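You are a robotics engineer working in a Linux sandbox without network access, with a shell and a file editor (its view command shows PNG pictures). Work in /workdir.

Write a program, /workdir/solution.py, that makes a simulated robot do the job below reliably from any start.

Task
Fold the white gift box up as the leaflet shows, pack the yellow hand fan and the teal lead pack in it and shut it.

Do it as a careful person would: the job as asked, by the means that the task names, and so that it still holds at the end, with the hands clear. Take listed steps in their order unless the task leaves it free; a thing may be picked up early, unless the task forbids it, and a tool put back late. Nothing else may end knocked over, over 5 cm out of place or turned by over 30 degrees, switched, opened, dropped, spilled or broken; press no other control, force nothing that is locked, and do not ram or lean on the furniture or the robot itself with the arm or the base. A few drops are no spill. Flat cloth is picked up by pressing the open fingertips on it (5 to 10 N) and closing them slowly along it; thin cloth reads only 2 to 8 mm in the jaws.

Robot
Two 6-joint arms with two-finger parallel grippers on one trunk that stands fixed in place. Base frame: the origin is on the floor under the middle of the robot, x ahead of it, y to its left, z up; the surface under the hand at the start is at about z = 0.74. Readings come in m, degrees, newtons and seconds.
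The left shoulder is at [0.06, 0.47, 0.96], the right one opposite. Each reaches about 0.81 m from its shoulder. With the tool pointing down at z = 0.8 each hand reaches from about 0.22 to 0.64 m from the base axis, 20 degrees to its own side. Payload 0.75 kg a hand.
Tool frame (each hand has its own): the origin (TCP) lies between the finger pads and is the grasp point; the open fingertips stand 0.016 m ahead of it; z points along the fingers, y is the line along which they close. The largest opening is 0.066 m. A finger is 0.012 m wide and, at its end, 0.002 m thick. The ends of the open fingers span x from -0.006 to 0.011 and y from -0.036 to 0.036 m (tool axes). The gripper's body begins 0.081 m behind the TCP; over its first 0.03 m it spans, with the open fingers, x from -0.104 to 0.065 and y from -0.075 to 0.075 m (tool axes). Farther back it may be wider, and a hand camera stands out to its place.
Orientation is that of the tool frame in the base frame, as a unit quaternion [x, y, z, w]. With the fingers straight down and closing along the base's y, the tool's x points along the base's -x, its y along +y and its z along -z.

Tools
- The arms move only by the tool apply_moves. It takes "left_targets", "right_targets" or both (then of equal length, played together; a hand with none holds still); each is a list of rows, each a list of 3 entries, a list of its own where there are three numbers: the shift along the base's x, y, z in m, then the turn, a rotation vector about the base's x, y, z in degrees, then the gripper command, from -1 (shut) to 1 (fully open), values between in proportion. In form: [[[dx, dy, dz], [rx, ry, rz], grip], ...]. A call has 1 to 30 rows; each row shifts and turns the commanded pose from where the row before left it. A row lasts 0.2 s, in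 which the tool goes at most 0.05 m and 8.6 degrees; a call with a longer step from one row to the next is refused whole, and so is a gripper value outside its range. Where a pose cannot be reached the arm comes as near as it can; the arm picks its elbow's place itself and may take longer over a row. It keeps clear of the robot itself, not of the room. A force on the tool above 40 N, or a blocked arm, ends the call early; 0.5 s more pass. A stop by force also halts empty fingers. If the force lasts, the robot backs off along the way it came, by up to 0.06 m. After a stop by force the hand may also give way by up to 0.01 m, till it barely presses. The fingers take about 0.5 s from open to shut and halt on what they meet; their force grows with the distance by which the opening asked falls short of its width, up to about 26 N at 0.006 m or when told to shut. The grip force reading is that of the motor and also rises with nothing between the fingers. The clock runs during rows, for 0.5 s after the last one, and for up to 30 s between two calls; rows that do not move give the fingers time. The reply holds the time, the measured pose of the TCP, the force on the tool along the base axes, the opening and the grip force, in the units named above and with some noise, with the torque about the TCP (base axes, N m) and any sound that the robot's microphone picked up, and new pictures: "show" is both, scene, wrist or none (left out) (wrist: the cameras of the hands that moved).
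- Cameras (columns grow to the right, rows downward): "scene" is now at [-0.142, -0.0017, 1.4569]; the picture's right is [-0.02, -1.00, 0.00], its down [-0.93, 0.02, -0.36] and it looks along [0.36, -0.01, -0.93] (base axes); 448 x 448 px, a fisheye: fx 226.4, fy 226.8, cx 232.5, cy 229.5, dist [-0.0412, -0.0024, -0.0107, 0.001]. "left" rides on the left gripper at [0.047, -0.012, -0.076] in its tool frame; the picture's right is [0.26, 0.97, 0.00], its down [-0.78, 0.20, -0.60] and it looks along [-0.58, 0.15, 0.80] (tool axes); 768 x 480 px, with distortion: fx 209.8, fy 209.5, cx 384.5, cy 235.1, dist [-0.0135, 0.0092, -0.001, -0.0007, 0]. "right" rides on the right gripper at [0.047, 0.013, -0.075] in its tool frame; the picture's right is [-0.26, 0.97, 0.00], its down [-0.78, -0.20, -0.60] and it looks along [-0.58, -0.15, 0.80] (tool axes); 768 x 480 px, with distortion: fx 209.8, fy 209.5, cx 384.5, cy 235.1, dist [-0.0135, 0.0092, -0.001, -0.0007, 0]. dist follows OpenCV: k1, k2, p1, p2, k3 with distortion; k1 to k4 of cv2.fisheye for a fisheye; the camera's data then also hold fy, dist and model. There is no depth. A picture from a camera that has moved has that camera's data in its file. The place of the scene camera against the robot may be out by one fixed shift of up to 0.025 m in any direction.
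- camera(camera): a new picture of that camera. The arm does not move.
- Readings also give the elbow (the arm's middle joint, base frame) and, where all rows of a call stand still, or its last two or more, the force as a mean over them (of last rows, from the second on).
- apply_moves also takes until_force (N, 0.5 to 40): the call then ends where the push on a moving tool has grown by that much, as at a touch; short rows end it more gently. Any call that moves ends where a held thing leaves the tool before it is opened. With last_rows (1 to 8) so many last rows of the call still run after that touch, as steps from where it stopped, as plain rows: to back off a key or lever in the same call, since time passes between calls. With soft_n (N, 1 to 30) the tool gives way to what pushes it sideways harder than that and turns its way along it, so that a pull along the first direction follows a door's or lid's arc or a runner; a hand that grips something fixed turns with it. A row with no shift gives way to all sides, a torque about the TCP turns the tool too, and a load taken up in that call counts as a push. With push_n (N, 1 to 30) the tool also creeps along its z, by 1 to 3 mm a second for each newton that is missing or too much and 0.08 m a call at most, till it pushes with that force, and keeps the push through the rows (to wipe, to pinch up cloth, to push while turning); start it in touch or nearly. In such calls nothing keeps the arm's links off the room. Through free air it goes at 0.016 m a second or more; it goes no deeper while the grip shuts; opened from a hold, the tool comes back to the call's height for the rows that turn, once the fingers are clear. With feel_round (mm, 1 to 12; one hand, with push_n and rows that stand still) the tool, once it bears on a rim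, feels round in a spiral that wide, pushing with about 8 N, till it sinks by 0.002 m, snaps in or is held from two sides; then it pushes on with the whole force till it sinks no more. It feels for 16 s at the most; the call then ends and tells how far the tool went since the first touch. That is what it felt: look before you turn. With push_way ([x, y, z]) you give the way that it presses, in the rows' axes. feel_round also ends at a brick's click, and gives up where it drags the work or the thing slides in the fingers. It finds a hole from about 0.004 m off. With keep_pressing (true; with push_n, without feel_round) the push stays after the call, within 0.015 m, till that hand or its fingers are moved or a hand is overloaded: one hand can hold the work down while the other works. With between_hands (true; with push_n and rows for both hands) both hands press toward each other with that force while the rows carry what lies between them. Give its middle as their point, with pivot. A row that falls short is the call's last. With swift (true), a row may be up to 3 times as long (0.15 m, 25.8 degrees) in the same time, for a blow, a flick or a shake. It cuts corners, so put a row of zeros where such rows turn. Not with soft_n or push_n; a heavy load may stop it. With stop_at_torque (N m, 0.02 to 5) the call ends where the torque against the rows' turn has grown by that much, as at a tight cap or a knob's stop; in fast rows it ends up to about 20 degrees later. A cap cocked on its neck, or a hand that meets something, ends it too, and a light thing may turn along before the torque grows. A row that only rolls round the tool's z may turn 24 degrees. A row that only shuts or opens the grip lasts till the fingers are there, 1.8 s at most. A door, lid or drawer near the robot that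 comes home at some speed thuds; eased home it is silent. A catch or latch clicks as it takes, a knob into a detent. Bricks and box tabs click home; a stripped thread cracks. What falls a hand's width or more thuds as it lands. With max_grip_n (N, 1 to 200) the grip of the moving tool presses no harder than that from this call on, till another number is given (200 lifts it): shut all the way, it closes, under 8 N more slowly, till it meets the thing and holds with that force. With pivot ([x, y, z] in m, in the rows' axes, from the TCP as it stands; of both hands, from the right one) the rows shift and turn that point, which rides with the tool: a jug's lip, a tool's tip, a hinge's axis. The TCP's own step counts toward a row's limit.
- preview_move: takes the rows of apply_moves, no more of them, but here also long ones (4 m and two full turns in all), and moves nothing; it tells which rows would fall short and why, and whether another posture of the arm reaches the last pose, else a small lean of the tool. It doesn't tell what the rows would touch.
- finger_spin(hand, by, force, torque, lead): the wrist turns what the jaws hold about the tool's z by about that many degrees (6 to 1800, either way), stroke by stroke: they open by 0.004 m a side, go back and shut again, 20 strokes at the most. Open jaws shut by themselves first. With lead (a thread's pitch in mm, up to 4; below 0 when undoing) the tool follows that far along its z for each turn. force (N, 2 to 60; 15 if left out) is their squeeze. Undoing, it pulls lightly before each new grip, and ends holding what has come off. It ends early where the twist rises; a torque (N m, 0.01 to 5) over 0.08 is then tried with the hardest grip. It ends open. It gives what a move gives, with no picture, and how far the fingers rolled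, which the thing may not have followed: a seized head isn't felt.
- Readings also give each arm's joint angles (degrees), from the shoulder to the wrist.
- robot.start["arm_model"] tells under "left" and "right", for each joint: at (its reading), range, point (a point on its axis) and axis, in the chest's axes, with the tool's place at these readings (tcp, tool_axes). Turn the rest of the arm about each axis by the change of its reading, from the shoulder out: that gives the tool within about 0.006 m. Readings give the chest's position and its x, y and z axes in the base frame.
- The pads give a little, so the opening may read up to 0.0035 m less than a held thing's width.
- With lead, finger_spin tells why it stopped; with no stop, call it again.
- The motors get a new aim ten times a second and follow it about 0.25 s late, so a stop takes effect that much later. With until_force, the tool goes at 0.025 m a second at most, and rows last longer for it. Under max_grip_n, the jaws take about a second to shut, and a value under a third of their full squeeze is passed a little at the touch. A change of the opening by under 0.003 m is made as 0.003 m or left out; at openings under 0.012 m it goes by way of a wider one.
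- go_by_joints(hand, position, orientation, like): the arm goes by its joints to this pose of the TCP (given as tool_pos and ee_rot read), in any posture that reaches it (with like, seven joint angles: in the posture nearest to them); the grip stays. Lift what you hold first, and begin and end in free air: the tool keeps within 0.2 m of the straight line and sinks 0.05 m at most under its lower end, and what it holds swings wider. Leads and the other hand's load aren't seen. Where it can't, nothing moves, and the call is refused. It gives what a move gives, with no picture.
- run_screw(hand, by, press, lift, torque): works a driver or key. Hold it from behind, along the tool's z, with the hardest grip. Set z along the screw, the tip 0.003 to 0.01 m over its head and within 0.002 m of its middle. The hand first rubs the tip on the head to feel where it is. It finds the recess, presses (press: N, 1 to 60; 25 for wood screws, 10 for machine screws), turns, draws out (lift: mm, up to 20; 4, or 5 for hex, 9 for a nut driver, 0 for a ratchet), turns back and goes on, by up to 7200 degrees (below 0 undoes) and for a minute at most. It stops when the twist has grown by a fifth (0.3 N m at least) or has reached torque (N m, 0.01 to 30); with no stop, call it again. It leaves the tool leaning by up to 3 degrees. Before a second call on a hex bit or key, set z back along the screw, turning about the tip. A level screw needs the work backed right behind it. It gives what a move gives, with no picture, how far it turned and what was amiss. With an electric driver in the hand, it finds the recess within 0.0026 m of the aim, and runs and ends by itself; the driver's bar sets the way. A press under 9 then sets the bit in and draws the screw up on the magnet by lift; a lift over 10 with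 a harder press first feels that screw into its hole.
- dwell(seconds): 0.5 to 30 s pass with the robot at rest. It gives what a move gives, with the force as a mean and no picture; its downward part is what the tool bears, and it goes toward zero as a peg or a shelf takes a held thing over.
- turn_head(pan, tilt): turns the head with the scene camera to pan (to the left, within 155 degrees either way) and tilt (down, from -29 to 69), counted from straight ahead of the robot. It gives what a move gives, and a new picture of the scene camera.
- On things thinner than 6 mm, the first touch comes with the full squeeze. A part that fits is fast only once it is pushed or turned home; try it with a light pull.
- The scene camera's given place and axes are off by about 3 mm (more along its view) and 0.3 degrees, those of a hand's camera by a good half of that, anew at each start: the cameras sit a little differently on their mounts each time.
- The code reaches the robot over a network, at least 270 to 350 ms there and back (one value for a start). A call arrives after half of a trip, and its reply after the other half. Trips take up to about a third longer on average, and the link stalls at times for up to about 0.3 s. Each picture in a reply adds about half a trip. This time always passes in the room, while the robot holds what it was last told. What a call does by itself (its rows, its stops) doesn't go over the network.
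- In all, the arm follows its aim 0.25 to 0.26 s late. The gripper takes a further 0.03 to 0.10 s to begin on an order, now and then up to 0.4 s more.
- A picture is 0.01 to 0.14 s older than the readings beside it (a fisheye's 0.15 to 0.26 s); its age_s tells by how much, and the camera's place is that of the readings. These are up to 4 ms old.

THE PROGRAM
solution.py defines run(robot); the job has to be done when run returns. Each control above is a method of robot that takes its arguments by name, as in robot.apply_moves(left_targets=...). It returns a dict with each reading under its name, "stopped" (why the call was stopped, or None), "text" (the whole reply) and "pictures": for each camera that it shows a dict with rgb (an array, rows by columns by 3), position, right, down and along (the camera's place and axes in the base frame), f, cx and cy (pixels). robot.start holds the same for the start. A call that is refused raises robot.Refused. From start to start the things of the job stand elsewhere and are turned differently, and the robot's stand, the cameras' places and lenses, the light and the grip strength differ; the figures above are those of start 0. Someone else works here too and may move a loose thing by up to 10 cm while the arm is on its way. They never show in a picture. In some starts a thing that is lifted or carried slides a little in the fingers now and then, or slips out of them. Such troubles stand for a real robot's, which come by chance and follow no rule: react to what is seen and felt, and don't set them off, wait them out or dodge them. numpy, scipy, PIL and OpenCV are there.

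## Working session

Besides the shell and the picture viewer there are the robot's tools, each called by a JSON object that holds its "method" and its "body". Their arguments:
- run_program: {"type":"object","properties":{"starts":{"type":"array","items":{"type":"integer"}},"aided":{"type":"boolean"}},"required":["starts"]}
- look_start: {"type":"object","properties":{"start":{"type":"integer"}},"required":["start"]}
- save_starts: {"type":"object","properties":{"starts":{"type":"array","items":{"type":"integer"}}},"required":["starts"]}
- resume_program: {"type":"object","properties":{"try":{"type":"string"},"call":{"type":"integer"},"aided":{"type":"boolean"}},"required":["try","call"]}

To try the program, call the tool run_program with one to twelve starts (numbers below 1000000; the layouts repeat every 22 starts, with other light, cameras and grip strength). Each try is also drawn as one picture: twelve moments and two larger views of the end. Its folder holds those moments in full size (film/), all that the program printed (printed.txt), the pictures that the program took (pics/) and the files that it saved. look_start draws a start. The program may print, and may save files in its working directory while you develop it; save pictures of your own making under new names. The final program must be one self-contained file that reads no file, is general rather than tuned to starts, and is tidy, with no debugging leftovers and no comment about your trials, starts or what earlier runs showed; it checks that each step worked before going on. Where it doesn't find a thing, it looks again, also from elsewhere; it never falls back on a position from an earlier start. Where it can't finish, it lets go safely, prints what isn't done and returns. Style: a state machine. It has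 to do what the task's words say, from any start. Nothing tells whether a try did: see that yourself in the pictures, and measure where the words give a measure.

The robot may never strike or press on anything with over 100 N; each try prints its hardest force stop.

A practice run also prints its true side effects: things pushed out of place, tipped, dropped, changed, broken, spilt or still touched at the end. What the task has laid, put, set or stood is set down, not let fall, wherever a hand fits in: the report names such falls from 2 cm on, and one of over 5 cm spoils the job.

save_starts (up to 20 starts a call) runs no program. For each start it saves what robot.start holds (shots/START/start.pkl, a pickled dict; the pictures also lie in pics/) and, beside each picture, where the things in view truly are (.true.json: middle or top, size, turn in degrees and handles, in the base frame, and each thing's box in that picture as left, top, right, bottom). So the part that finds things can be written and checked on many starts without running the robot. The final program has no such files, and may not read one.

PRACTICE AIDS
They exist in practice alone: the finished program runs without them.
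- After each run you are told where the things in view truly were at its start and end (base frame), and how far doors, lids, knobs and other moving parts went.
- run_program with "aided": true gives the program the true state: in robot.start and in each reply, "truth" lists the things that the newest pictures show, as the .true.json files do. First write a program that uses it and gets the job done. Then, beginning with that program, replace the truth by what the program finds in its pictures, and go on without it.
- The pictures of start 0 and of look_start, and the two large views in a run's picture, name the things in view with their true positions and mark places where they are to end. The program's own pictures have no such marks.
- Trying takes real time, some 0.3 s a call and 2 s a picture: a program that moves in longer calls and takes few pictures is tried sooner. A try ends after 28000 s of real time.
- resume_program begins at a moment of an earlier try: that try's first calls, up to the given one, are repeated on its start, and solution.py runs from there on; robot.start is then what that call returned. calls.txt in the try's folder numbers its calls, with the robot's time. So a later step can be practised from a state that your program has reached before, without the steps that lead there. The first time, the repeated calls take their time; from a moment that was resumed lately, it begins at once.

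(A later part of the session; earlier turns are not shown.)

```bash
cd /workdir; cat dev/p6_job.py
```

```text
# ---------------------------------------------------------------- the job

SIDE_HINGE = np.array([0, HALF_L, CARD / 2])
PRESS = CARD + 1.5      # height of fingertips that rest on the flat card
TWIST = {'back': 157, 'front': 133}
MIDDLE = np.array([290.0, 0, 0])
WORK_X = 390.0      # the box stands this far ahead, so that the front wall clears the robot's trunk


class Job(Hands):

    def survey(self):
        for hand in HANDS:
            self.jump(hand, Pose([330, SIDE[hand] * 330, 960], rot_z(-SIDE[hand] * 45) @ tool_axes(-UP, Y), OPEN))
        self.call('turn_head', pan=0, tilt=62)
        views = [self.view(camera) for camera in ('scene',) + HANDS]
        overviews = list(views)
        views = views[:1]
        self.box = find_blank(views[0])
        middle = np.clip(self.box.place[1], -60, 60)
        for x, y, z, inward, ahead, spin in ((330, 200, 900, 0, 0, 80), (420, 130, 880, 35, 20, 40),
                                             (380, 130, 860, 10, -10, 0), (310, 130, 850, 30, 0, 50)):
            self.move({hand: Pose([x, middle + s * y, z], rot_x(-s * inward) @ rot_y(-ahead) @ rot_z(-s * spin) @ tool_axes(-UP, Y), OPEN)
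                       for hand, s in SIDE.items()}, rest=1, show='wrist')
            views += [self.view(hand) for hand in HANDS]
        for hand in HANDS:
            own = [view for view in views if view.name == hand]
            self.sight.fingertips[hand] = (own[0], fingertip_pixels(own))
        self.sight.fit(views, self.box, (40, 30, 20, 12, 6, 3, 3), learn=True)
        for hand in HANDS:
            self.goal[hand] = self.pose(hand).but(gap=OPEN)
        for view in overviews:
            view.locate(self.sight.error[view.name])
        for thing in THINGS:
            found = (find_thing(thing, view) for view in overviews)
            self.places[thing] = next((place for place in found if place is not None), None)

    def crease_wing(self, hand):
        """Scoops a wing off the table and irons it onto the lid, so that it stands up by itself."""
        finger = self.scoop(hand, (190, 110), Y, 65.5)
        self.move({hand: [finger(88, 42, gap=30)] + [finger(angle, 42, gap=36) for angle in (100, 120, 140, 158)] + [finger(172, 42, down=3, gap=36)]}, step=12, rest=1)
        self.move({hand: [finger(*at, gap=50) for at in ((150, 46), (125, 62), (105, 85), (85, 105))]}, step=20, rest=2)
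        self.box.folds[hand + ' wing'] = 92

    def wing_grip(self, hand, back=0, lid=0, wing=88, gap=0, out=0, force=(0, 0, 0), place=None):
        """The pose that holds a wing, with the back wall at one angle and the lid at another to the table."""
        box = Box(self.box.place if place is None else place, {**self.box.folds, 'back': back, 'lid': lid - back, hand + ' wing': wing})
        along = -X * sin(6) - Y * cos(6)
        self.shape = box
        return self.at(hand, [181, 135, 0] - along * out, along, -UP, gap, 0, force, box.frames()[hand + ' wing'])

    def pinch_wing(self, hand, back=0, lid=0):
        self.travel({hand: self.wing_grip(hand, back, lid, 88, 50, 55)})
        self.move({hand: [self.wing_grip(hand, back, lid, 88, 50), self.wing_grip(hand, back, lid)]}, step=15, rest=3)
        if self.gap(hand) < 0.4:
            raise Trouble(f'the {hand} wing is not in the jaws')

    def release_wing(self, hand, back=0, lid=0):
        self.move({hand: [self.wing_grip(hand, back, lid, 88, 40), self.wing_grip(hand, back, lid, 88, 40, 45)]}, step=15)

    def carry(self, hand, place, back=0, lid=0):
        places = [self.box.place + (np.array(place) - self.box.place) * share for share in np.linspace(0, 1, 5)]
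        self.move({hand: [self.wing_grip(hand, back, lid, place=p) for p in places]}, step=10, turn=3, rest=1)
        self.box.place = places[-1]

    def hold_blank(self, hand):
        """Holds the flat blank down by its back wall, as near to the middle as the arm reaches."""
        poses = [within_reach(hand, self.at(hand, [x, y, PRESS]), 26) for x, y in ((70, 30), (70, 65), (70, 100), (20, 100))]
        self.hold(hand, next((pose for pose in poses if not stretched(hand, pose)), poses[-1]))

    def wings(self):
        hand = min(HANDS, key=lambda hand: np.linalg.norm(self.wing_grip(hand).tip - shoulder(hand)))
        other = self.far = OTHER[hand]
        self.travel({hand: self.aside(hand)})
        self.hold_blank(other)
        self.crease_wing(hand)
        self.pinch_wing(hand)
        self.let_go(other)
        self.carry(hand, MIDDLE)
        self.release_wing(hand)
        self.look([other])
        self.hold_blank(hand)
        self.crease_wing(other)

    def back_wall(self):
        hand, other = self.far, OTHER[self.far]

        def grip(back, lid, wing, bend=0, press=0):
            force = (UP * cos(back) - X * sin(back)) * bend - arc(0, X, back, press)
            return self.wing_grip(hand, back, lid, wing, force=force)

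        def presser(back, lid):
            return self.at(other, arc(arc(np.array([HALF_W, 70, CARD + 2]), X, back, HEIGHT), X, lid, 12), lean(14))

        self.pinch_wing(hand)
        self.hold(other, self.at(other, [-6, 25, PRESS], lean(14)))
        for p in [grip(20, 20, 70, 1), grip(45, 42, 45, 1), grip(65, 45, 35, 1.5), grip(45, 5, 35), grip(45, -5, 40),
                  grip(70, 0, 50, 2, 2), grip(92, 5, 60, 2.5, 2), grip(106, 10, 70, 2.5, 2)]:
            self.move({hand: p}, step=8, turn=4, rest=1)
        self.move({other: [self.pose(other).but(gap=0), presser(150, 26).but(95 * UP)]})
        self.move({hand: [grip(130, 18, 80, 2, 1), grip(150, 26, 88, 2.5)]}, step=8, turn=4)
        self.move({other: presser(150, 26).but(4 * UP)}, rest=1)
        for down in (6, 12, 18):
            self.move({hand: grip(164, 31, 88, 1), other: presser(164, 31).but(force=-down * UP)}, step=6, rest=2)
        self.move({hand: grip(155, 28, 88, 2), other: presser(150, 26).but(20 * UP)})
        self.travel({other: self.aside(other)})
        self.move({hand: [grip(145, 22, 88, 1.8), grip(120, 12, 88, 1), grip(88, 3, 88)]}, step=10, rest=1)
        self.carry(hand, [WORK_X + 8, 0, 0], 82, 3)
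        self.move({hand: grip(86, 3, 88)}, step=10, rest=1)
        self.release_wing(hand, 86, 3)
        self.headroom = 175
        self.travel({hand: self.aside(hand) for hand in HANDS})
        self.box.folds.update({'back': 85, 'lid': -80, 'left back ear': -22, 'right back ear': -22})
        self.look(HANDS, {'back': 8, 'lid': 8, 'left wing': 8, 'right wing': 8, 'left back ear': 10, 'right back ear': 10})

    def front_wall(self):
        hand, other = 'right', 'left'
        self.hold(other, self.at(other, [40, 36, PRESS], lean(10, 2), -X), -2 * X)
        self.scoop(hand, (-53.5, 55), -X, 75, tilt=5)

        def pusher(angle, y=76, radius=56, down=0):
            self.shape = Box(self.box.place, {**self.box.folds, 'front': min(angle, 165)})
            point = arc(np.array([-53.5, y, 0]), -X, angle, radius) - arc(0, -X, angle + 90, 2)
            return self.at(hand, point, lean(8, 12), -X, 30, 1, -down * UP)

        self.move({hand: [pusher(86, 55), pusher(86)] + [pusher(angle) for angle in (100, 120, 140, 155)] + [pusher(166, down=7)]}, step=10, rest=1)
        for down in (12, 18):
            self.move({hand: pusher(166, down=down)}, rest=2)
        self.move({hand: [pusher(145), pusher(120), pusher(95), pusher(85, radius=95)]}, step=12)
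        self.box.folds.update({'front': 84, 'left front ear': -25, 'right front ear': -25})
        self.travel({hand: self.aside(hand)})
        self.let_go(other)
        self.look(HANDS, {'front': 8, 'back': 8, 'lid': 8, **{f'{h} {w} ear': 10 for h in HANDS for w in ('front', 'back')}})

    def ear_grip(self, hand, wall, ear, slant=88, gap=0, out=0, force=(0, 0, 0)):
        """The pose that holds an ear from above, with the ear and its wall at these angles."""
        s = 1 if wall == 'back' else -1
        self.shape = Box(self.box.place, {**self.box.folds, wall: slant, f'{hand} {wall} ear': ear})
        along = -s * X * cos(12) - Y * sin(12)
        point = np.array([s * (HALF_W + 49), 149, 0]) + s * X * out
        return self.at(hand, point, along, -UP * s, gap, 0, force, self.shape.frames()[f'{hand} {wall} ear'])

    def ears(self, wall):
        """Pinches both ears of a wall from above and twists them in."""
        slant, rest = self.box.folds[wall], 0.59 * (TWIST[wall] - 12)

        def grip(hand, *angles, **more):
            return self.ear_grip(hand, wall, *angles, **more)

        start = {hand: self.box.folds[f'{hand} {wall} ear'] for hand in HANDS}
        self.travel({hand: grip(hand, start[hand], slant, 36, 45) for hand in HANDS})
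        self.move({hand: [grip(hand, start[hand], slant, 36), grip(hand, start[hand], slant)] for hand in HANDS}, step=12, rest=3)
        if min(map(self.gap, HANDS)) < 0.4:
            raise Trouble(f'an ear of the {wall} wall is not in the jaws')
        self.move({hand: [grip(hand, ear) for ear in np.linspace(start[hand], 80, 8)[1:]] for hand in HANDS}, rest=1)
        for hand in HANDS:
            self.move({hand: [grip(hand, ear) for ear in np.linspace(80, TWIST[wall], 5)[1:]]}, rest=1)
            self.move({hand: [grip(hand, ear) for ear in np.linspace(TWIST[wall], rest, 4)[1:]]})
        self.move({hand: [grip(hand, rest, gap=22), grip(hand, rest, gap=22, out=45)] for hand in HANDS}, step=15, rest=1)
        self.travel({hand: self.aside(hand) for hand in HANDS})
        self.box.folds.update({f'{hand} {wall} ear': rest for hand in HANDS})
        self.look(HANDS, {'front': 8, 'back': 8, 'lid': 8, **{f'{h} {w} ear': 10 for h in HANDS for w in ('front', 'back')}})

    def squeeze_front_ears(self):
        """Straddles the front wall and its ears with both hands, and squeezes the ears flat against it."""
        def jaws(x, y, gap, z=48):
            return {hand: self.at(hand, [x, y, z], lean(8), -X, gap, 1) for hand in HANDS}

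        def both(*steps):
            return {hand: [step[hand] for step in steps] for hand in HANDS}

        self.travel(jaws(-64, 158, 38))
        self.move(both(jaws(-64, 125, 38), jaws(-58, 98, 32), jaws(-55, 90, 11)), step=8, rest=3)
        self.move(both(jaws(-55, 98, 30), jaws(-55, 125, 32), jaws(-58, 150, 38)), step=8, rest=1)
        self.travel({hand: self.aside(hand) for hand in HANDS})
        self.box.folds.update({hand + ' front ear': 88 for hand in HANDS})
        self.look(HANDS, {'front': 8, 'back': 8, 'lid': 8, **{f'{h} {w} ear': 10 for h in HANDS for w in ('front', 'back')}})

    def side_pose(self, hand, outer, top, inner, radius, gap=0, tool=None, finger=0, off=0, ahead=4, force=(0, 0, 0)):
        """A pose at the inner side wall, with the outer wall, the top strip and the inner wall at these angles to the table."""
        self.shape = Box(self.box.place, {**self.box.folds, hand + ' outer': outer, hand + ' top': top - outer, hand + ' inner': inner - top})
        point = arc(arc(arc(SIDE_HINGE, Y, outer, 75.1), Y, top, 4.7), Y, inner, radius) - arc(0, Y, inner + 90, off)
        tool = inner if tool is None else tool
        return self.at(hand, point, X * sin(ahead) - arc(0, Y, tool, 1), -arc(0, Y, tool + 90, 1), gap, finger, force)

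    def crease_side(self, hand):
        """Creases the top of a side wall.

        The inner crease is the weaker one, so the jaws clamp it flat while the other is folded."""
        at = partial(self.side_pose, hand)
        self.scoop(hand, (0, 198), Y, 73.5, tilt=5, depth=64, firm=0.76)
        self.move({hand: [at(*angles, 9) for angles in ((20, 28, 88), (45, 50, 89), (70, 72, 90), (89, 89, 90))]}, step=10, rest=1)
        self.move({hand: [at(89, 89, 90, radius, 14, finger=-1, off=1) for radius in (9, -6)]}, step=6, rest=1)
        self.move({hand: at(88, 90, 90, -6)}, rest=3)
        self.move({hand: [at(outer, tool, tool, -6) for outer, tool in ((65, 92), (40, 96), (20, 100), (7, 104))]}, step=8, rest=1)
        self.move({hand: [at(outer, tool, tool, -6) for outer, tool in ((25, 104), (42, 107), (58, 114), (42, 106))] + [at(42, 106, 106, -6, 20)]}, step=8, rest=1)
        self.move({hand: at(38, 104, 100, 95, 36)}, step=15, rest=1)

    def square_back(self, hand):
        """Holds the back wall upright, and the box down, by an ear."""
        slant, ear = self.box.folds['back'], self.box.folds[hand + ' back ear']
        self.travel({hand: self.ear_grip(hand, 'back', ear, slant, 36, 45)})
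        self.move({hand: [self.ear_grip(hand, 'back', ear, slant, 36), self.ear_grip(hand, 'back', ear, slant)]}, step=12, rest=3)
        self.move({hand: self.ear_grip(hand, 'back', 86, 88.5, force=-2 * UP)}, step=4, turn=3, rest=1)
        self.move({hand: self.pose(hand).but(gap=0, force=self.mirror(hand) @ (-1.5 * Y - 13 * UP))}, rest=1)

    def ease_back(self, hand, angle):
        """Takes the weight off the ear that holds the box, and leans the back wall out, so that the side's top drops past it."""
        self.move({hand: self.pose(hand).but(gap=0, force=-2 * UP).turned(self.box.point(HALF_W, 0, 0), self.box.axes @ Y * angle)}, step=4, rest=1)

    def roll_side(self, hand, square):
        """Raises the outer wall with one finger, and with the other rolls the inner wall over the ears into the box."""
        def lifting(outer, radius=64, tool=35):
            self.shape = Box(self.box.place, {**self.box.folds, hand + ' outer': max(outer, 30), hand + ' top': 51, hand + ' inner': 14})
            point = arc(SIDE_HINGE, Y, outer, radius) - arc(0, Y, outer + 90, 1)
            return self.at(hand, point, -arc(0, Y, tool, 1), -arc(0, Y, tool + 90, 1), OPEN, 1)

        def rolling(inner, tool, radius, ahead):
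            tip = self.local(hand, self.side_pose(hand, 90, 170, inner, radius, off=0.75).tip)
            return self.side_pose(hand, 90, 170, inner, radius, (119 - tip[1]) / sin(tool), tool, -1, 0.75, ahead, -0.5 * Y)

        self.move({hand: [self.side_pose(hand, 30, 81, 95, 105, 40, 60, 0, 25, 0), lifting(22, 140), lifting(12, 115)]}, step=20)
        self.move({hand: [lifting(17, 72), lifting(42, 66)]}, step=8, rest=1)
        if square:
            self.let_go(OTHER[hand])
            self.look([OTHER[hand]], {'front': 8, 'back': 8, 'lid': 8, OTHER[hand] + ' back ear': 8, OTHER[hand] + ' front ear': 8})
            self.square_back(OTHER[hand])
        self.move({hand: [lifting(65), lifting(80), lifting(90, tool=40)]}, step=8, rest=1)
        for step in ((165, 42, 24, 0), (185, 50, 27, 4), (210, 64, 32, 9), (235, 80, 36, 15), (252, 88, 38, 15), (261, 90, 38, 15)):
            self.move({hand: rolling(*step)}, step=6, turn=4, rest=1, sliding=True)

    def seat_side(self, hand, first):
        """Squeezes the double wall and wipes down along it, which sets its tabs in the floor's slots."""
        def straddle(z, gap, down=0):
            return self.at(hand, [0, 116, z], lean(0, 15), Y, gap, 0, -down * UP)

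        clicks = self.clicks
        for grip, ease in ((14, 3), (18, 2), (18, -2), (22, 3)):
            self.move({hand: straddle(42, 14)}, sliding=True)
            self.move({hand: straddle(42, 0)}, rest=6, sliding=True, max_grip_n=grip)
            if first:
                self.move({hand: straddle(42, 0, 4)}, sliding=True)
                self.ease_back(OTHER[hand], ease)
            self.move({hand: [straddle(42, 0, 12), straddle(28, 0, 12)]}, step=3, rest=1, sliding=True)
            self.move({hand: self.pose(hand).but(gap=15)}, rest=2, sliding=True, max_grip_n=200)
            if self.clicks > clicks:
                return self.move({hand: straddle(110, 20)}, step=15)
        raise Trouble(f'the {hand} side wall did not click')

    def side(self, hand, first):
        other = OTHER[hand]
        self.hold(other, self.at(other, [0, 45, PRESS], lean(10), -X), -1.5 * Y)
        self.crease_side(hand)
        self.roll_side(hand, first)
        self.seat_side(hand, first)
        self.box.folds.update({f'{hand} {panel}': 90 for panel in ('outer', 'top', 'inner', 'front ear', 'back ear')}, front=90, back=90)
        if first:
            self.move({other: [self.ear_grip(other, 'back', 86, 90, gap, out) for gap, out in ((0, 0), (22, 0), (22, 45))]}, step=15)
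        else:
            self.move({other: [self.pose(other).but(gap=0), self.pose(other).but(15 * UP, gap=0)]})
        self.travel({hand: self.aside(hand) for hand in HANDS})
        self.look(HANDS, {'lid': 8, 'left wing': 8, 'right wing': 8})
```

```bash
cd /workdir; cat dev/p7_pack.py dev/p8_lid.py dev/dbg.py dev/b1.py; cat mk; cat dev/state.py
```

```text
# ---------------------------------------------------------------- packing

GRIPPER_CORNERS = np.array([(x, s * y, -z) for s in (1, -1) for x, y, z in (
    (-104, 22, 104), (65, 22, 88), (-33, 75, 94), (28, 75, 94), (-32, 56, 66), (32, 56, 66))])


def strain(hand, pose):
    """How ill a pose suits the arm: a wrist near its stop or straight, a stretched elbow, or a gripper near the trunk."""
    q = pose.joints(hand)
    if q is None:
        return 1000
    corners = pose.tip + GRIPPER_CORNERS @ pose.axes.T
    room = np.hypot(np.maximum(corners[:, 0] - TRUNK_X, 0), np.maximum(corners[:, 2] - TRUNK_Z, 0)).min()
    return abs(q[5]) / 10 + 5 * np.maximum([2 * (abs(q[5]) - 160), 45 - q[2], 18 - q[4], 2 * (26 - room)], 0).sum()


class Grip:
    """A way to hold a thing: which way round the hand is (flip, 1 or -1), and how it leans (a turn in the thing's frame)."""

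    def __init__(self, thing, flip, leaning):
        self.leaning = leaning
        self.axes = to_matrix(leaning) @ tool_axes(lean(0, -thing.tilt), Y * flip)
        self.tip = thing.grip + 25 * abs(self.axes[2, 1]) * UP

    def pose(self, place, gap=0, rise=0, cant=(0, 0, 0)):
        R = rot_z(place[2])
        return Pose([place[0], place[1], TABLE + rise] + R @ self.tip, R @ to_matrix(cant) @ self.axes, gap)


class Packing(Job):

    def seek(self, thing):
        """Where a thing lies, as the scene camera sees it, or else the hands' cameras from several places."""
        for lookout in (None, (380, 400), (470, 220), (330, 520), (380, 140)):
            if lookout:
                self.travel({hand: Pose([lookout[0], s * lookout[1], TABLE + 200], rot_z(-s * 45) @ tool_axes(-UP, Y), OPEN)
                             for hand, s in SIDE.items()})
            for camera in ('scene',) + HANDS:
                place = find_thing(thing, self.view(camera))
                if place is not None:
                    return place
        raise Trouble(f'the {thing.name} is nowhere to be seen')

    def best_way(self, hand, thing, place, goals, cant):
        """Of the ways to hold a thing and the goals to set it down at, those that suit the arm best."""
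        ways = [(Grip(thing, flip, rot_z(-place[2] - turn) @ Y * away), place + [0, 0, turn], goal)
                for turn in thing.yaws for flip in (1, -1) for away in (0, 12, 22) for goal in goals]
        return min(ways, key=lambda way: 3 * np.linalg.norm(way[0].leaning) + strain(hand, way[0].pose(way[1]))
                   + strain(hand, way[0].pose(way[2], cant=cant)))

    def take(self, thing, goals, cant=(0, 0, 0)):
        """Picks a thing up so that it can be set down at one of the goals. Gives the hand, its grip and that goal."""
        place = self.places[thing]
        for _ in range(6):
            hand = 'left' if place[1] > 0 else 'right'
            grip, place, goal = self.best_way(hand, thing, place, goals, cant)
            above = grip.pose(place, OPEN, 62)
            if np.linalg.norm(above.tip - self.goal[hand].tip) > 45 or np.linalg.norm(to_vector(above.axes @ self.goal[hand].axes.T)) > 25:
                self.travel({hand: above})
            seen = find_thing(thing, self.view(hand), place)
            if seen is None:
                self.travel({hand: self.aside(hand)})
                place = self.seek(thing)
                continue
            turn = wrap((seen[2] - place[2]) * len(thing.yaws)) / len(thing.yaws)
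            moved, place = np.linalg.norm(seen[:2] - place[:2]), np.array([*seen[:2], place[2] + turn])
            self.places[thing] = place
            self.note('seen', thing.name, place, moved, turn)
            if moved > 30 or abs(turn) > 15:
                continue
            self.move({hand: grip.pose(place, OPEN, 45)})
            self.settle(hand)
            self.move({hand: [grip.pose(place, thing.width + 26), grip.pose(place)]}, step=12, rest=4)
            self.note('width', self.gap(hand))
            if self.holds(hand, thing):
                return hand, grip, goal
            self.move({hand: [grip.pose(place, OPEN, rise) for rise in (0, 0, 62)]}, step=15)
        raise Trouble(f'the {thing.name} could not be picked up')

    def holds(self, hand, thing):
        return abs(self.gap(hand) - thing.width) < 7

    def bear(self, hand, thing, path, **options):
        """Moves a held thing, and makes sure that it is still in the jaws."""
        self.move({hand: path}, **options)
        if not self.holds(hand, thing):
            raise Trouble(f'the {thing.name} has slipped out of the jaws')

    def in_the_way(self, thing):
        """Whether a thing lies where the hands will work, or where the blank passes on its way to the middle."""
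        points = np.vstack(thing.solids(self.places[thing]))
        boxes = [Box(self.box.place + (MIDDLE - self.box.place) * share) for share in np.linspace(0, 1, 6)]
        swept = any((np.abs(box.local(points)[:, :2]) < [80, 295]).all(1).any() for box in boxes)
        return swept or np.abs(points[:, 1]).min() < thing.clear or self.places[thing][0] < TRUNK_X + 130

    def clear_table(self):
        for thing in THINGS:
            if self.places[thing] is None:
                self.places[thing] = self.seek(thing)
            if self.in_the_way(thing):
                self.park(thing)

    def park(self, thing):
        """Carries a thing, low over the table, out of the way."""
        s = np.sign(self.places[thing][1])
        hand, grip, goal = self.take(thing, [np.array([420, s * (thing.clear + 55), yaw]) for yaw in (0, 180)])
        place, width = self.places[thing], self.gap(hand)
        turn = wrap(goal[2] - place[2])
        turned = SIDE[hand] * (grip.pose(goal).joints(hand) - grip.pose(place).joints(hand)) @ [-1, 0, 0, 0, 0, 1]
        way = np.array([*(goal - place)[:2], turn + 360 * round((turned - turn) / 360)])
        self.bear(hand, thing, grip.pose(place, 0, 16), step=8)
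        self.bear(hand, thing, [grip.pose(place + way * share, 0, 16) for share in np.linspace(0, 1, 7)[1:]], step=25)
        self.settle(hand)
        self.bear(hand, thing, grip.pose(goal, 0, 1), step=5, rest=1)
        self.move({hand: grip.pose(goal, width + 10, 1)}, rest=2)
        self.move({hand: [grip.pose(goal, OPEN, 1), grip.pose(goal, OPEN, 70)]}, step=20)
        self.places[thing] = goal

    def pack(self, thing):
        bed = np.array([*self.box.point(*thing.bed[:2], 0)[:2], self.box.place[2] + thing.bed[2]])
        hand, grip, goal = self.take(thing, [bed], thing.cant)
        width = self.gap(hand)

        def at(gap, rise):
            return grip.pose(goal, gap, rise + CARD + thing.prop, thing.cant)

        self.bear(hand, thing, self.goal[hand].but(15 * UP), step=6)
        self.travel({hand: at(0, 95)})
        self.bear(hand, thing, [at(0, 40), at(0, 10)], step=12, rest=1)
        self.bear(hand, thing, at(0, 0), step=3, rest=1)
        self.move({hand: at(width + 10, 0)}, rest=2)
        pose = self.goal[hand]
        self.move({hand: [pose.but(-pose.axes[:, 2] * 35), pose.but(-pose.axes[:, 2] * 35 + 65 * UP)]}, step=15, rest=1)
        self.travel({hand: self.aside(hand)})

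# ---------------------------------------------------------------- shutting

LID_HINGE, LID = np.array([HALF_W, 0, HEIGHT + CARD / 2]), 104.5
STAND = np.array([374.0, 0, 0])


class Shutting(Packing):

    def lid_shape(self, lid, flap, place=None):
        """The box with its lid at this angle to the table, and the flap folded so far."""
        self.shape = Box(self.box.place if place is None else place, {**self.box.folds, 'lid': lid - self.box.folds['back'], 'flap': flap})
        return self.shape.frames()

    def flap_grip(self, hand, lid, flap, gap=0, out=0):
        return self.at(hand, [233 + 38, 95 + out, 0], -Y, UP, gap, frame=self.lid_shape(lid, flap)['flap'])

    def roof_pose(self, hand, point, tool, gap, finger, force):
        """Jaws over the edge between lid and flap, with the front (1) or the rear (-1) fingertip at the point."""
        return self.at(hand, point + 2.8 * UP, arc(0, X, tool, 1) * cos(27) - Y * sin(27), arc(0, X, tool - 90, 1), gap, finger, force)

    def on_flap(self, hand, lid, flap, reach, push=0):
        """The open jaws astride lid and flap, with the front fingertip on the flap."""
        self.lid_shape(lid, flap)
        inward = arc(0, X, lid + flap + 90, 1)
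        tip = arc(arc(LID_HINGE - 22 * Y, X, lid, LID), X, lid + flap, reach) - inward * CARD / 2
        return self.roof_pose(hand, tip, 270, OPEN, 1, inward * push)

    def on_lid(self, hand, lid, tool, reach, push=0):
        self.lid_shape(lid, 90 + (180 - lid) * 0.6)
        inward = arc(0, X, lid + 90, 1)
        return self.roof_pose(hand, arc(LID_HINGE - 22 * Y, X, lid, reach) - inward * CARD / 2, tool, OPEN, -1, inward * push)

    def roof_angles(self, hand):
        """The lid's angle to the table and the flap's fold, if both fingertips touch."""
        def touching(hinge, tip):
            x, _, z = tip - hinge
            return atan2(z, x) % 360 + atan2(2.7, np.hypot(x, z))

        pose = self.pose(hand)
        front, rear = sorted((self.box.local(pose.tip + s * pose.axes[:, 1] * pose.gap / 2) for s in (1, -1)), key=lambda tip: tip[0])
        lid = touching(LID_HINGE, rear)
        return lid, touching(arc(LID_HINGE, X, lid, LID), front) - lid

    def wing_jaws(self, hand, lid, y, gap, under=0, place=None):
        """The jaws astride the lid and a wing from the side, with one finger that far under the lid."""
        frame = self.lid_shape(lid, 0, place)['lid']
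        self.shape.folds.update({h + ' wing': max(80, 90 + atan2(110 - y, gap - under)) for h in HANDS})
        return self.at(hand, [188, y, -CARD / 2 - under], -Y, UP, gap, -1, frame=frame)

    def wing_clamp(self, hand, lid, place=None):
        return self.wing_jaws(hand, lid, 84, 10, place=place)

    def fold_wings(self):
        """Squeezes both wings onto the lid, sets the box square by them, and raises the lid."""
        lid = self.box.folds['lid'] + self.box.folds['back']
        self.travel({hand: self.wing_jaws(hand, lid, 160, 58, 14) for hand in HANDS})
        self.move({hand: [self.wing_jaws(hand, lid, 104, 58, 14), self.wing_jaws(hand, lid + 10, 84, 44), self.wing_clamp(hand, 22)]
                   for hand in HANDS}, step=10, rest=3)
        self.note('wings', *map(self.gap, HANDS))
        places = [self.box.place + (STAND - self.box.place) * share for share in np.linspace(0, 1, 4)]
        self.move({hand: [self.wing_clamp(hand, 22, place) for place in places] for hand in HANDS}, step=6, turn=2, rest=1)
        self.box.place = places[-1]
        self.move({hand: [self.wing_clamp(hand, angle) for angle in (33, 44, 55)] for hand in HANDS}, step=8, rest=1)
        self.box.folds['lid'] = -36

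    def unclamp_wing(self, hand):
        self.move({hand: [self.wing_jaws(hand, 55, *at) for at in ((84, 44, 3), (112, 50, 6), (160, 50, 6))]}, step=8, sliding=True)
        self.box.folds[hand + ' wing'] = 90

    def swing_lid(self, hand='left'):
        """Takes the lid over by the flap, and swings it over the box while folding the flap."""
        other, grip = OTHER[hand], partial(self.flap_grip, hand)
        self.unclamp_wing(hand)
        self.box.folds[other + ' wing'] = 160
        self.look(['scene', hand], {'lid': 5}, (6, 6, 3))
        self.move({hand: grip(55, 0, 60, 60)}, rest=1)
        self.settle(hand)
        self.move({hand: [grip(55, 0, 60), grip(55, 0)]}, step=12, rest=3)
        if self.gap(hand) < 0.4:
            raise Trouble('the flap is not in the jaws')
        self.unclamp_wing(other)
        rim = self.at(other, [-45, 108, HEIGHT + 7.5], lean(67), -X)
        self.move({other: [self.at(other, [-30, 140, 170], lean(30), -X), rim.but(10 * UP)]}, rest=1)
        self.settle(other)
        self.move({other: [rim, rim.but(force=-11 * UP)]}, step=4, rest=1)
        for angles in ((75, 20), (95, 50), (108, 75), (116, 98), (108, 75), (102, 58)):
            self.move({hand: grip(*angles)}, step=10, rest=1)
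        self.move({hand: [grip(100, 54, 50), grip(100, 54, 50, 45)]}, step=15, rest=1)
        self.box.folds.update(lid=10, flap=47)

    def tuck_flap(self, hand='left'):
        """Squeezes flap and lid together till the flap clears the front wall, lowers them, and presses the lid shut."""
        other, on_flap, on_lid = OTHER[hand], partial(self.on_flap, hand), partial(self.on_lid, hand)
        self.look(('scene',) + HANDS, {'lid': 5, 'flap': 5}, (5, 5, 2))
        rest = np.array([self.box.folds['lid'] + 90, self.box.folds['flap']])
        first = on_flap(*rest, 48)
        self.move({hand: [self.goal[hand].but(60 * UP), first.but(32 * UP), first.but(18 * UP)]}, rest=1)
        self.settle(hand)
        self.move({hand: first}, step=6)
        for *angles, reach, push in ((101, 50, 49, 0.3), (110, 58, 50, 0.6), (117, 70, 52, 1.1), (119, 85, 53, 1.7), (120, 100, 54, 2.1)):
            self.move({hand: on_flap(*np.maximum(angles, rest), reach, push)}, step=6, rest=1, sliding=True)
        self.move({hand: self.goal[hand].but(gap=42)}, rest=6, sliding=True, max_grip_n=6)
        roof, hinge = self.pose(hand).but(gap=42, force=self.box.axes @ [0.3, 0, -1.2]), self.box.point(*LID_HINGE)
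        lid, flap = self.roof_angles(hand)
        self.note('roof', lid, flap)
        for angle in np.linspace(lid, 147, 4)[1:]:
            self.move({hand: roof.turned(hinge, self.box.axes @ Y * (lid - angle))}, step=6, rest=1, sliding=True)
            self.note('roof', *self.roof_angles(hand))
        self.move({hand: [on_lid(153, 288, 62, 1.5), on_lid(158, 280, 75, 1.5)]}, step=6, rest=1, sliding=True, max_grip_n=200)
        rim = self.goal[other].but(force=(0, 0, 0))
        self.move({other: [rim, rim.but(self.mirror(other) @ [0, 40, 30])]}, step=15)
        for step in ((165, 275, 80, 1.5), (175, 272, 80, 2), (180, 270, 80, 4), (180, 270, 80, 10)):
            self.move({hand: on_lid(*step)}, step=6, rest=1, sliding=True)
        self.call('dwell', seconds=5)
        self.move({hand: self.goal[hand].but(60 * UP, force=(0, 0, 0))}, step=10, rest=2)
        self.box.folds.update(lid=90, flap=90)
        self.travel({hand: self.aside(hand) for hand in HANDS})


import pickle,time,traceback,sys
np.set_printoptions(precision=1,suppress=True,linewidth=200)
def short(n): return n if ' ' not in n else ''.join(w[0] for w in n.split())
TN={'back wall':'back','front wall':'front','lid':'lid','tuck flap':'flap'}
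for _h in HANDS:
    for a,b in(('front ear','front ear'),('back ear','back ear'),('lid wing','wing'),('outer wall','outer'),('wall top','top'),('inner wall','inner')): TN[_h+' '+a]=_h+' '+b
def caller():
    f=sys._getframe(2); n=[]
    while f and len(n)<2:
        if f.f_code.co_name[0]!='_' and f.f_code.co_name not in('move','call','sure','view','_row','note','<dictcomp>','<listcomp>','body','run','<module>','_run_code','_run_module_code','_run_module','run_path'): n.append(f.f_code.co_name[:10])
        f=f.f_back
    return '<'.join(n)
OUT=[]
def log(*a): OUT.append(' '.join(map(str,a)))
class Dbg(Shutting):
    SKIP=('robot','reply','log','sight','goal','box','t0','n0','quiet','mute','shape','tt','last','tag','side_grip')
    def __init__(s,robot):
        s.n0=0; s.log=[]; s.tag=''; s.quiet=False; s.mute=False; s.tf={}; s.tb=None; s.last={}; s.tt={}; s.gauge=np.zeros(3)
        Job.__init__(s,robot); s.t0=time.time(); s.truth(robot.start)
    def truth(s,r):
        for t in r.get('truth') or []:
            n=t['name'].replace('white gift box','').strip(); s.tt[n]=t
            if 'now' in t: s.tf[TN.get(n,n)]=t['now']
            if n=='': s.tb=(round(t['centre'][0]*1000),round(t['centre'][1]*1000),t['yaw']+90,t.get('tilt'))
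    def changes(s):
        now={short(k):round(v) for k,v in s.tf.items()}; now['box']=s.tb
        for n,t in s.tt.items():
            if 'fan' in n or 'pack' in n: now[n.split()[-1]]=tuple(round(c*1000) for c in t['centre'])+(round(t['yaw']),round(t.get('tilt') or 0))
        d={k:v for k,v in now.items() if (v!=s.last.get(k) if k in('box','fan','pack') else abs(v-s.last.get(k,0))>1)}; s.last.update(d)
        return ' '.join('%s=%s'%kv for kv in sorted(d.items())).replace(', ',',')
    def note(s,*a): log('  .',*a)
    def call(s,control,**a):
        r=Job.call(s,control,**a); s.truth(r); s.tag=caller()
        s.log.append(dict(tag=s.tag,control=control,r=r,goal={h:vars(g) for h,g in s.goal.items()},error=dict(s.sight.error),tf=dict(s.tf),tb=s.tb,tt=dict(s.tt),n=s.n0+len(s.log)+1,gauge=s.gauge,state=pickle.dumps(s.state())))
        snd=[l for l in r['text'].split('\n') if 'sound' in l or 'click' in l or 'hear' in l or 'reach' in l]
        if snd or r['stopped']: log('  !!',s.n0+len(s.log),r['stopped'],snd)
        return r
    def move(s,paths,**k):
        ok=Job.move(s,paths,**k); c=s.changes() if s.tb else ''; t=''
        for h in paths:
            if s.box is None: break
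            p=s.pose(h); e=(p.tip-s.goal[h].tip)@s.mirror(h)
            if not s.quiet and('travel' not in s.tag or np.abs(e).max()>6): t+=' %s e%s'%(h[0],e.round().astype(int))+(' w%.1f'%p.gap if s.goal[h].gap<10 and p.gap>.3 else '')
        if t or(c and not s.mute): log('#%d'%(s.n0+len(s.log)),s.tag+t,'|',c)
        return ok
    def survey(s):
        q=s.quiet; s.quiet=True; r=Job.survey(s); s.quiet=q
        if s.tb: s.gauge=s.box.place-s.tb[:3]
        log('box',s.box.place,'gauge',s.gauge); return r
    def look(s,cameras,doubt=None,*a,**k):
        n=Job.look(s,cameras,doubt,*a,**k)
        if s.log: s.log[-1]['state']=pickle.dumps(s.state())
        log('  look',s.n0+len(s.log),'t%.0f'%s.reply['time_s'],s.box.place.round(),'err',s.box.place-s.gauge-s.tb[:3] if s.tb else '',sum(n.values()),' '.join('%s=%.0f/%.0f(%d)'%(short(f),s.box.folds[f],s.tf.get(f,np.nan),n[f]) for f in doubt or {})); return n
    def state(s):
        d={k:v for k,v in vars(s).items() if k not in s.SKIP}
        d.update(goal={h:vars(g) for h,g in s.goal.items()},error=s.sight.error,box=s.box and vars(s.box),places={t.name:p for t,p in s.places.items()}); return d
    def restore(s,blob,n):
        import base64
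        d=pickle.loads(base64.b64decode(blob)); s.n0=n
        s.goal={h:Pose(**g) for h,g in d.pop('goal').items()}; s.sight.error=d.pop('error'); s.box=Box(**d.pop('box')); vars(s).update(d); s.places={t:d.get('places',{}).get(t.name) for t in THINGS}; s.changes()
    def stage(s,name,*a):
        log('==',name,*a,s.n0+len(s.log),'t%.0f'%s.reply['time_s']); s.at_stage=name
        getattr(s,name)(*a)
        if s.log: s.log[-1]['state']=pickle.dumps(s.state())
    def done(s):
        if s.log: s.log[-1]['state']=pickle.dumps(s.state())
        pickle.dump(s.log,open('log.pkl','wb')); open('dbg.txt','w').write('\n'.join(OUT)+'\n'); print('n%d'%(s.n0+len(s.log)),'real %.0f'%(time.time()-s.t0),s.tb,' '.join('%s=%.0f'%(short(n),v) for n,v in sorted(s.tf.items()) if abs(v)>1))
def run(robot):
    m=Dbg(robot)
    if 'STATE' in globals(): m.restore(*STATE)
    try: body(m)
    except Exception: print(traceback.format_exc().strip().split('\n')[-1][:200],[f.name+':%d'%f.lineno for f in traceback.extract_tb(sys.exc_info()[2])][1:])
    finally: m.done()
def body(m):
    S=m.stage
    S('survey'); S('clear_table'); S('wings'); S('back_wall'); S('front_wall'); S('ears','back'); S('ears','front'); S('squeeze_front_ears')
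    S('side','left',True); S('side','right',False); S('pack',LEAD_PACK); S('pack',HAND_FAN); S('fold_wings'); S('swing_lid'); S('tuck_flap')
    m.call('dwell',seconds=5); m.look(HANDS+('scene',))
#!/bin/bash
cd /workdir/dev; cat "$@" > ../solution.py; python3 -m py_compile ../solution.py
import sys,pickle,glob,base64
L=pickle.load(open(sorted(glob.glob(f'/workdir/runs/{sys.argv[1]}*'))[-1]+'/log.pkl','rb'))
l=[l for l in L if l['n']==int(sys.argv[2])][0]
open('/workdir/dev/st.py','w').write('STATE=(%r,%d)\n'%(base64.b64encode(l['state']),l['n'])); print(l['tag'],l['r']['time_s'])
```

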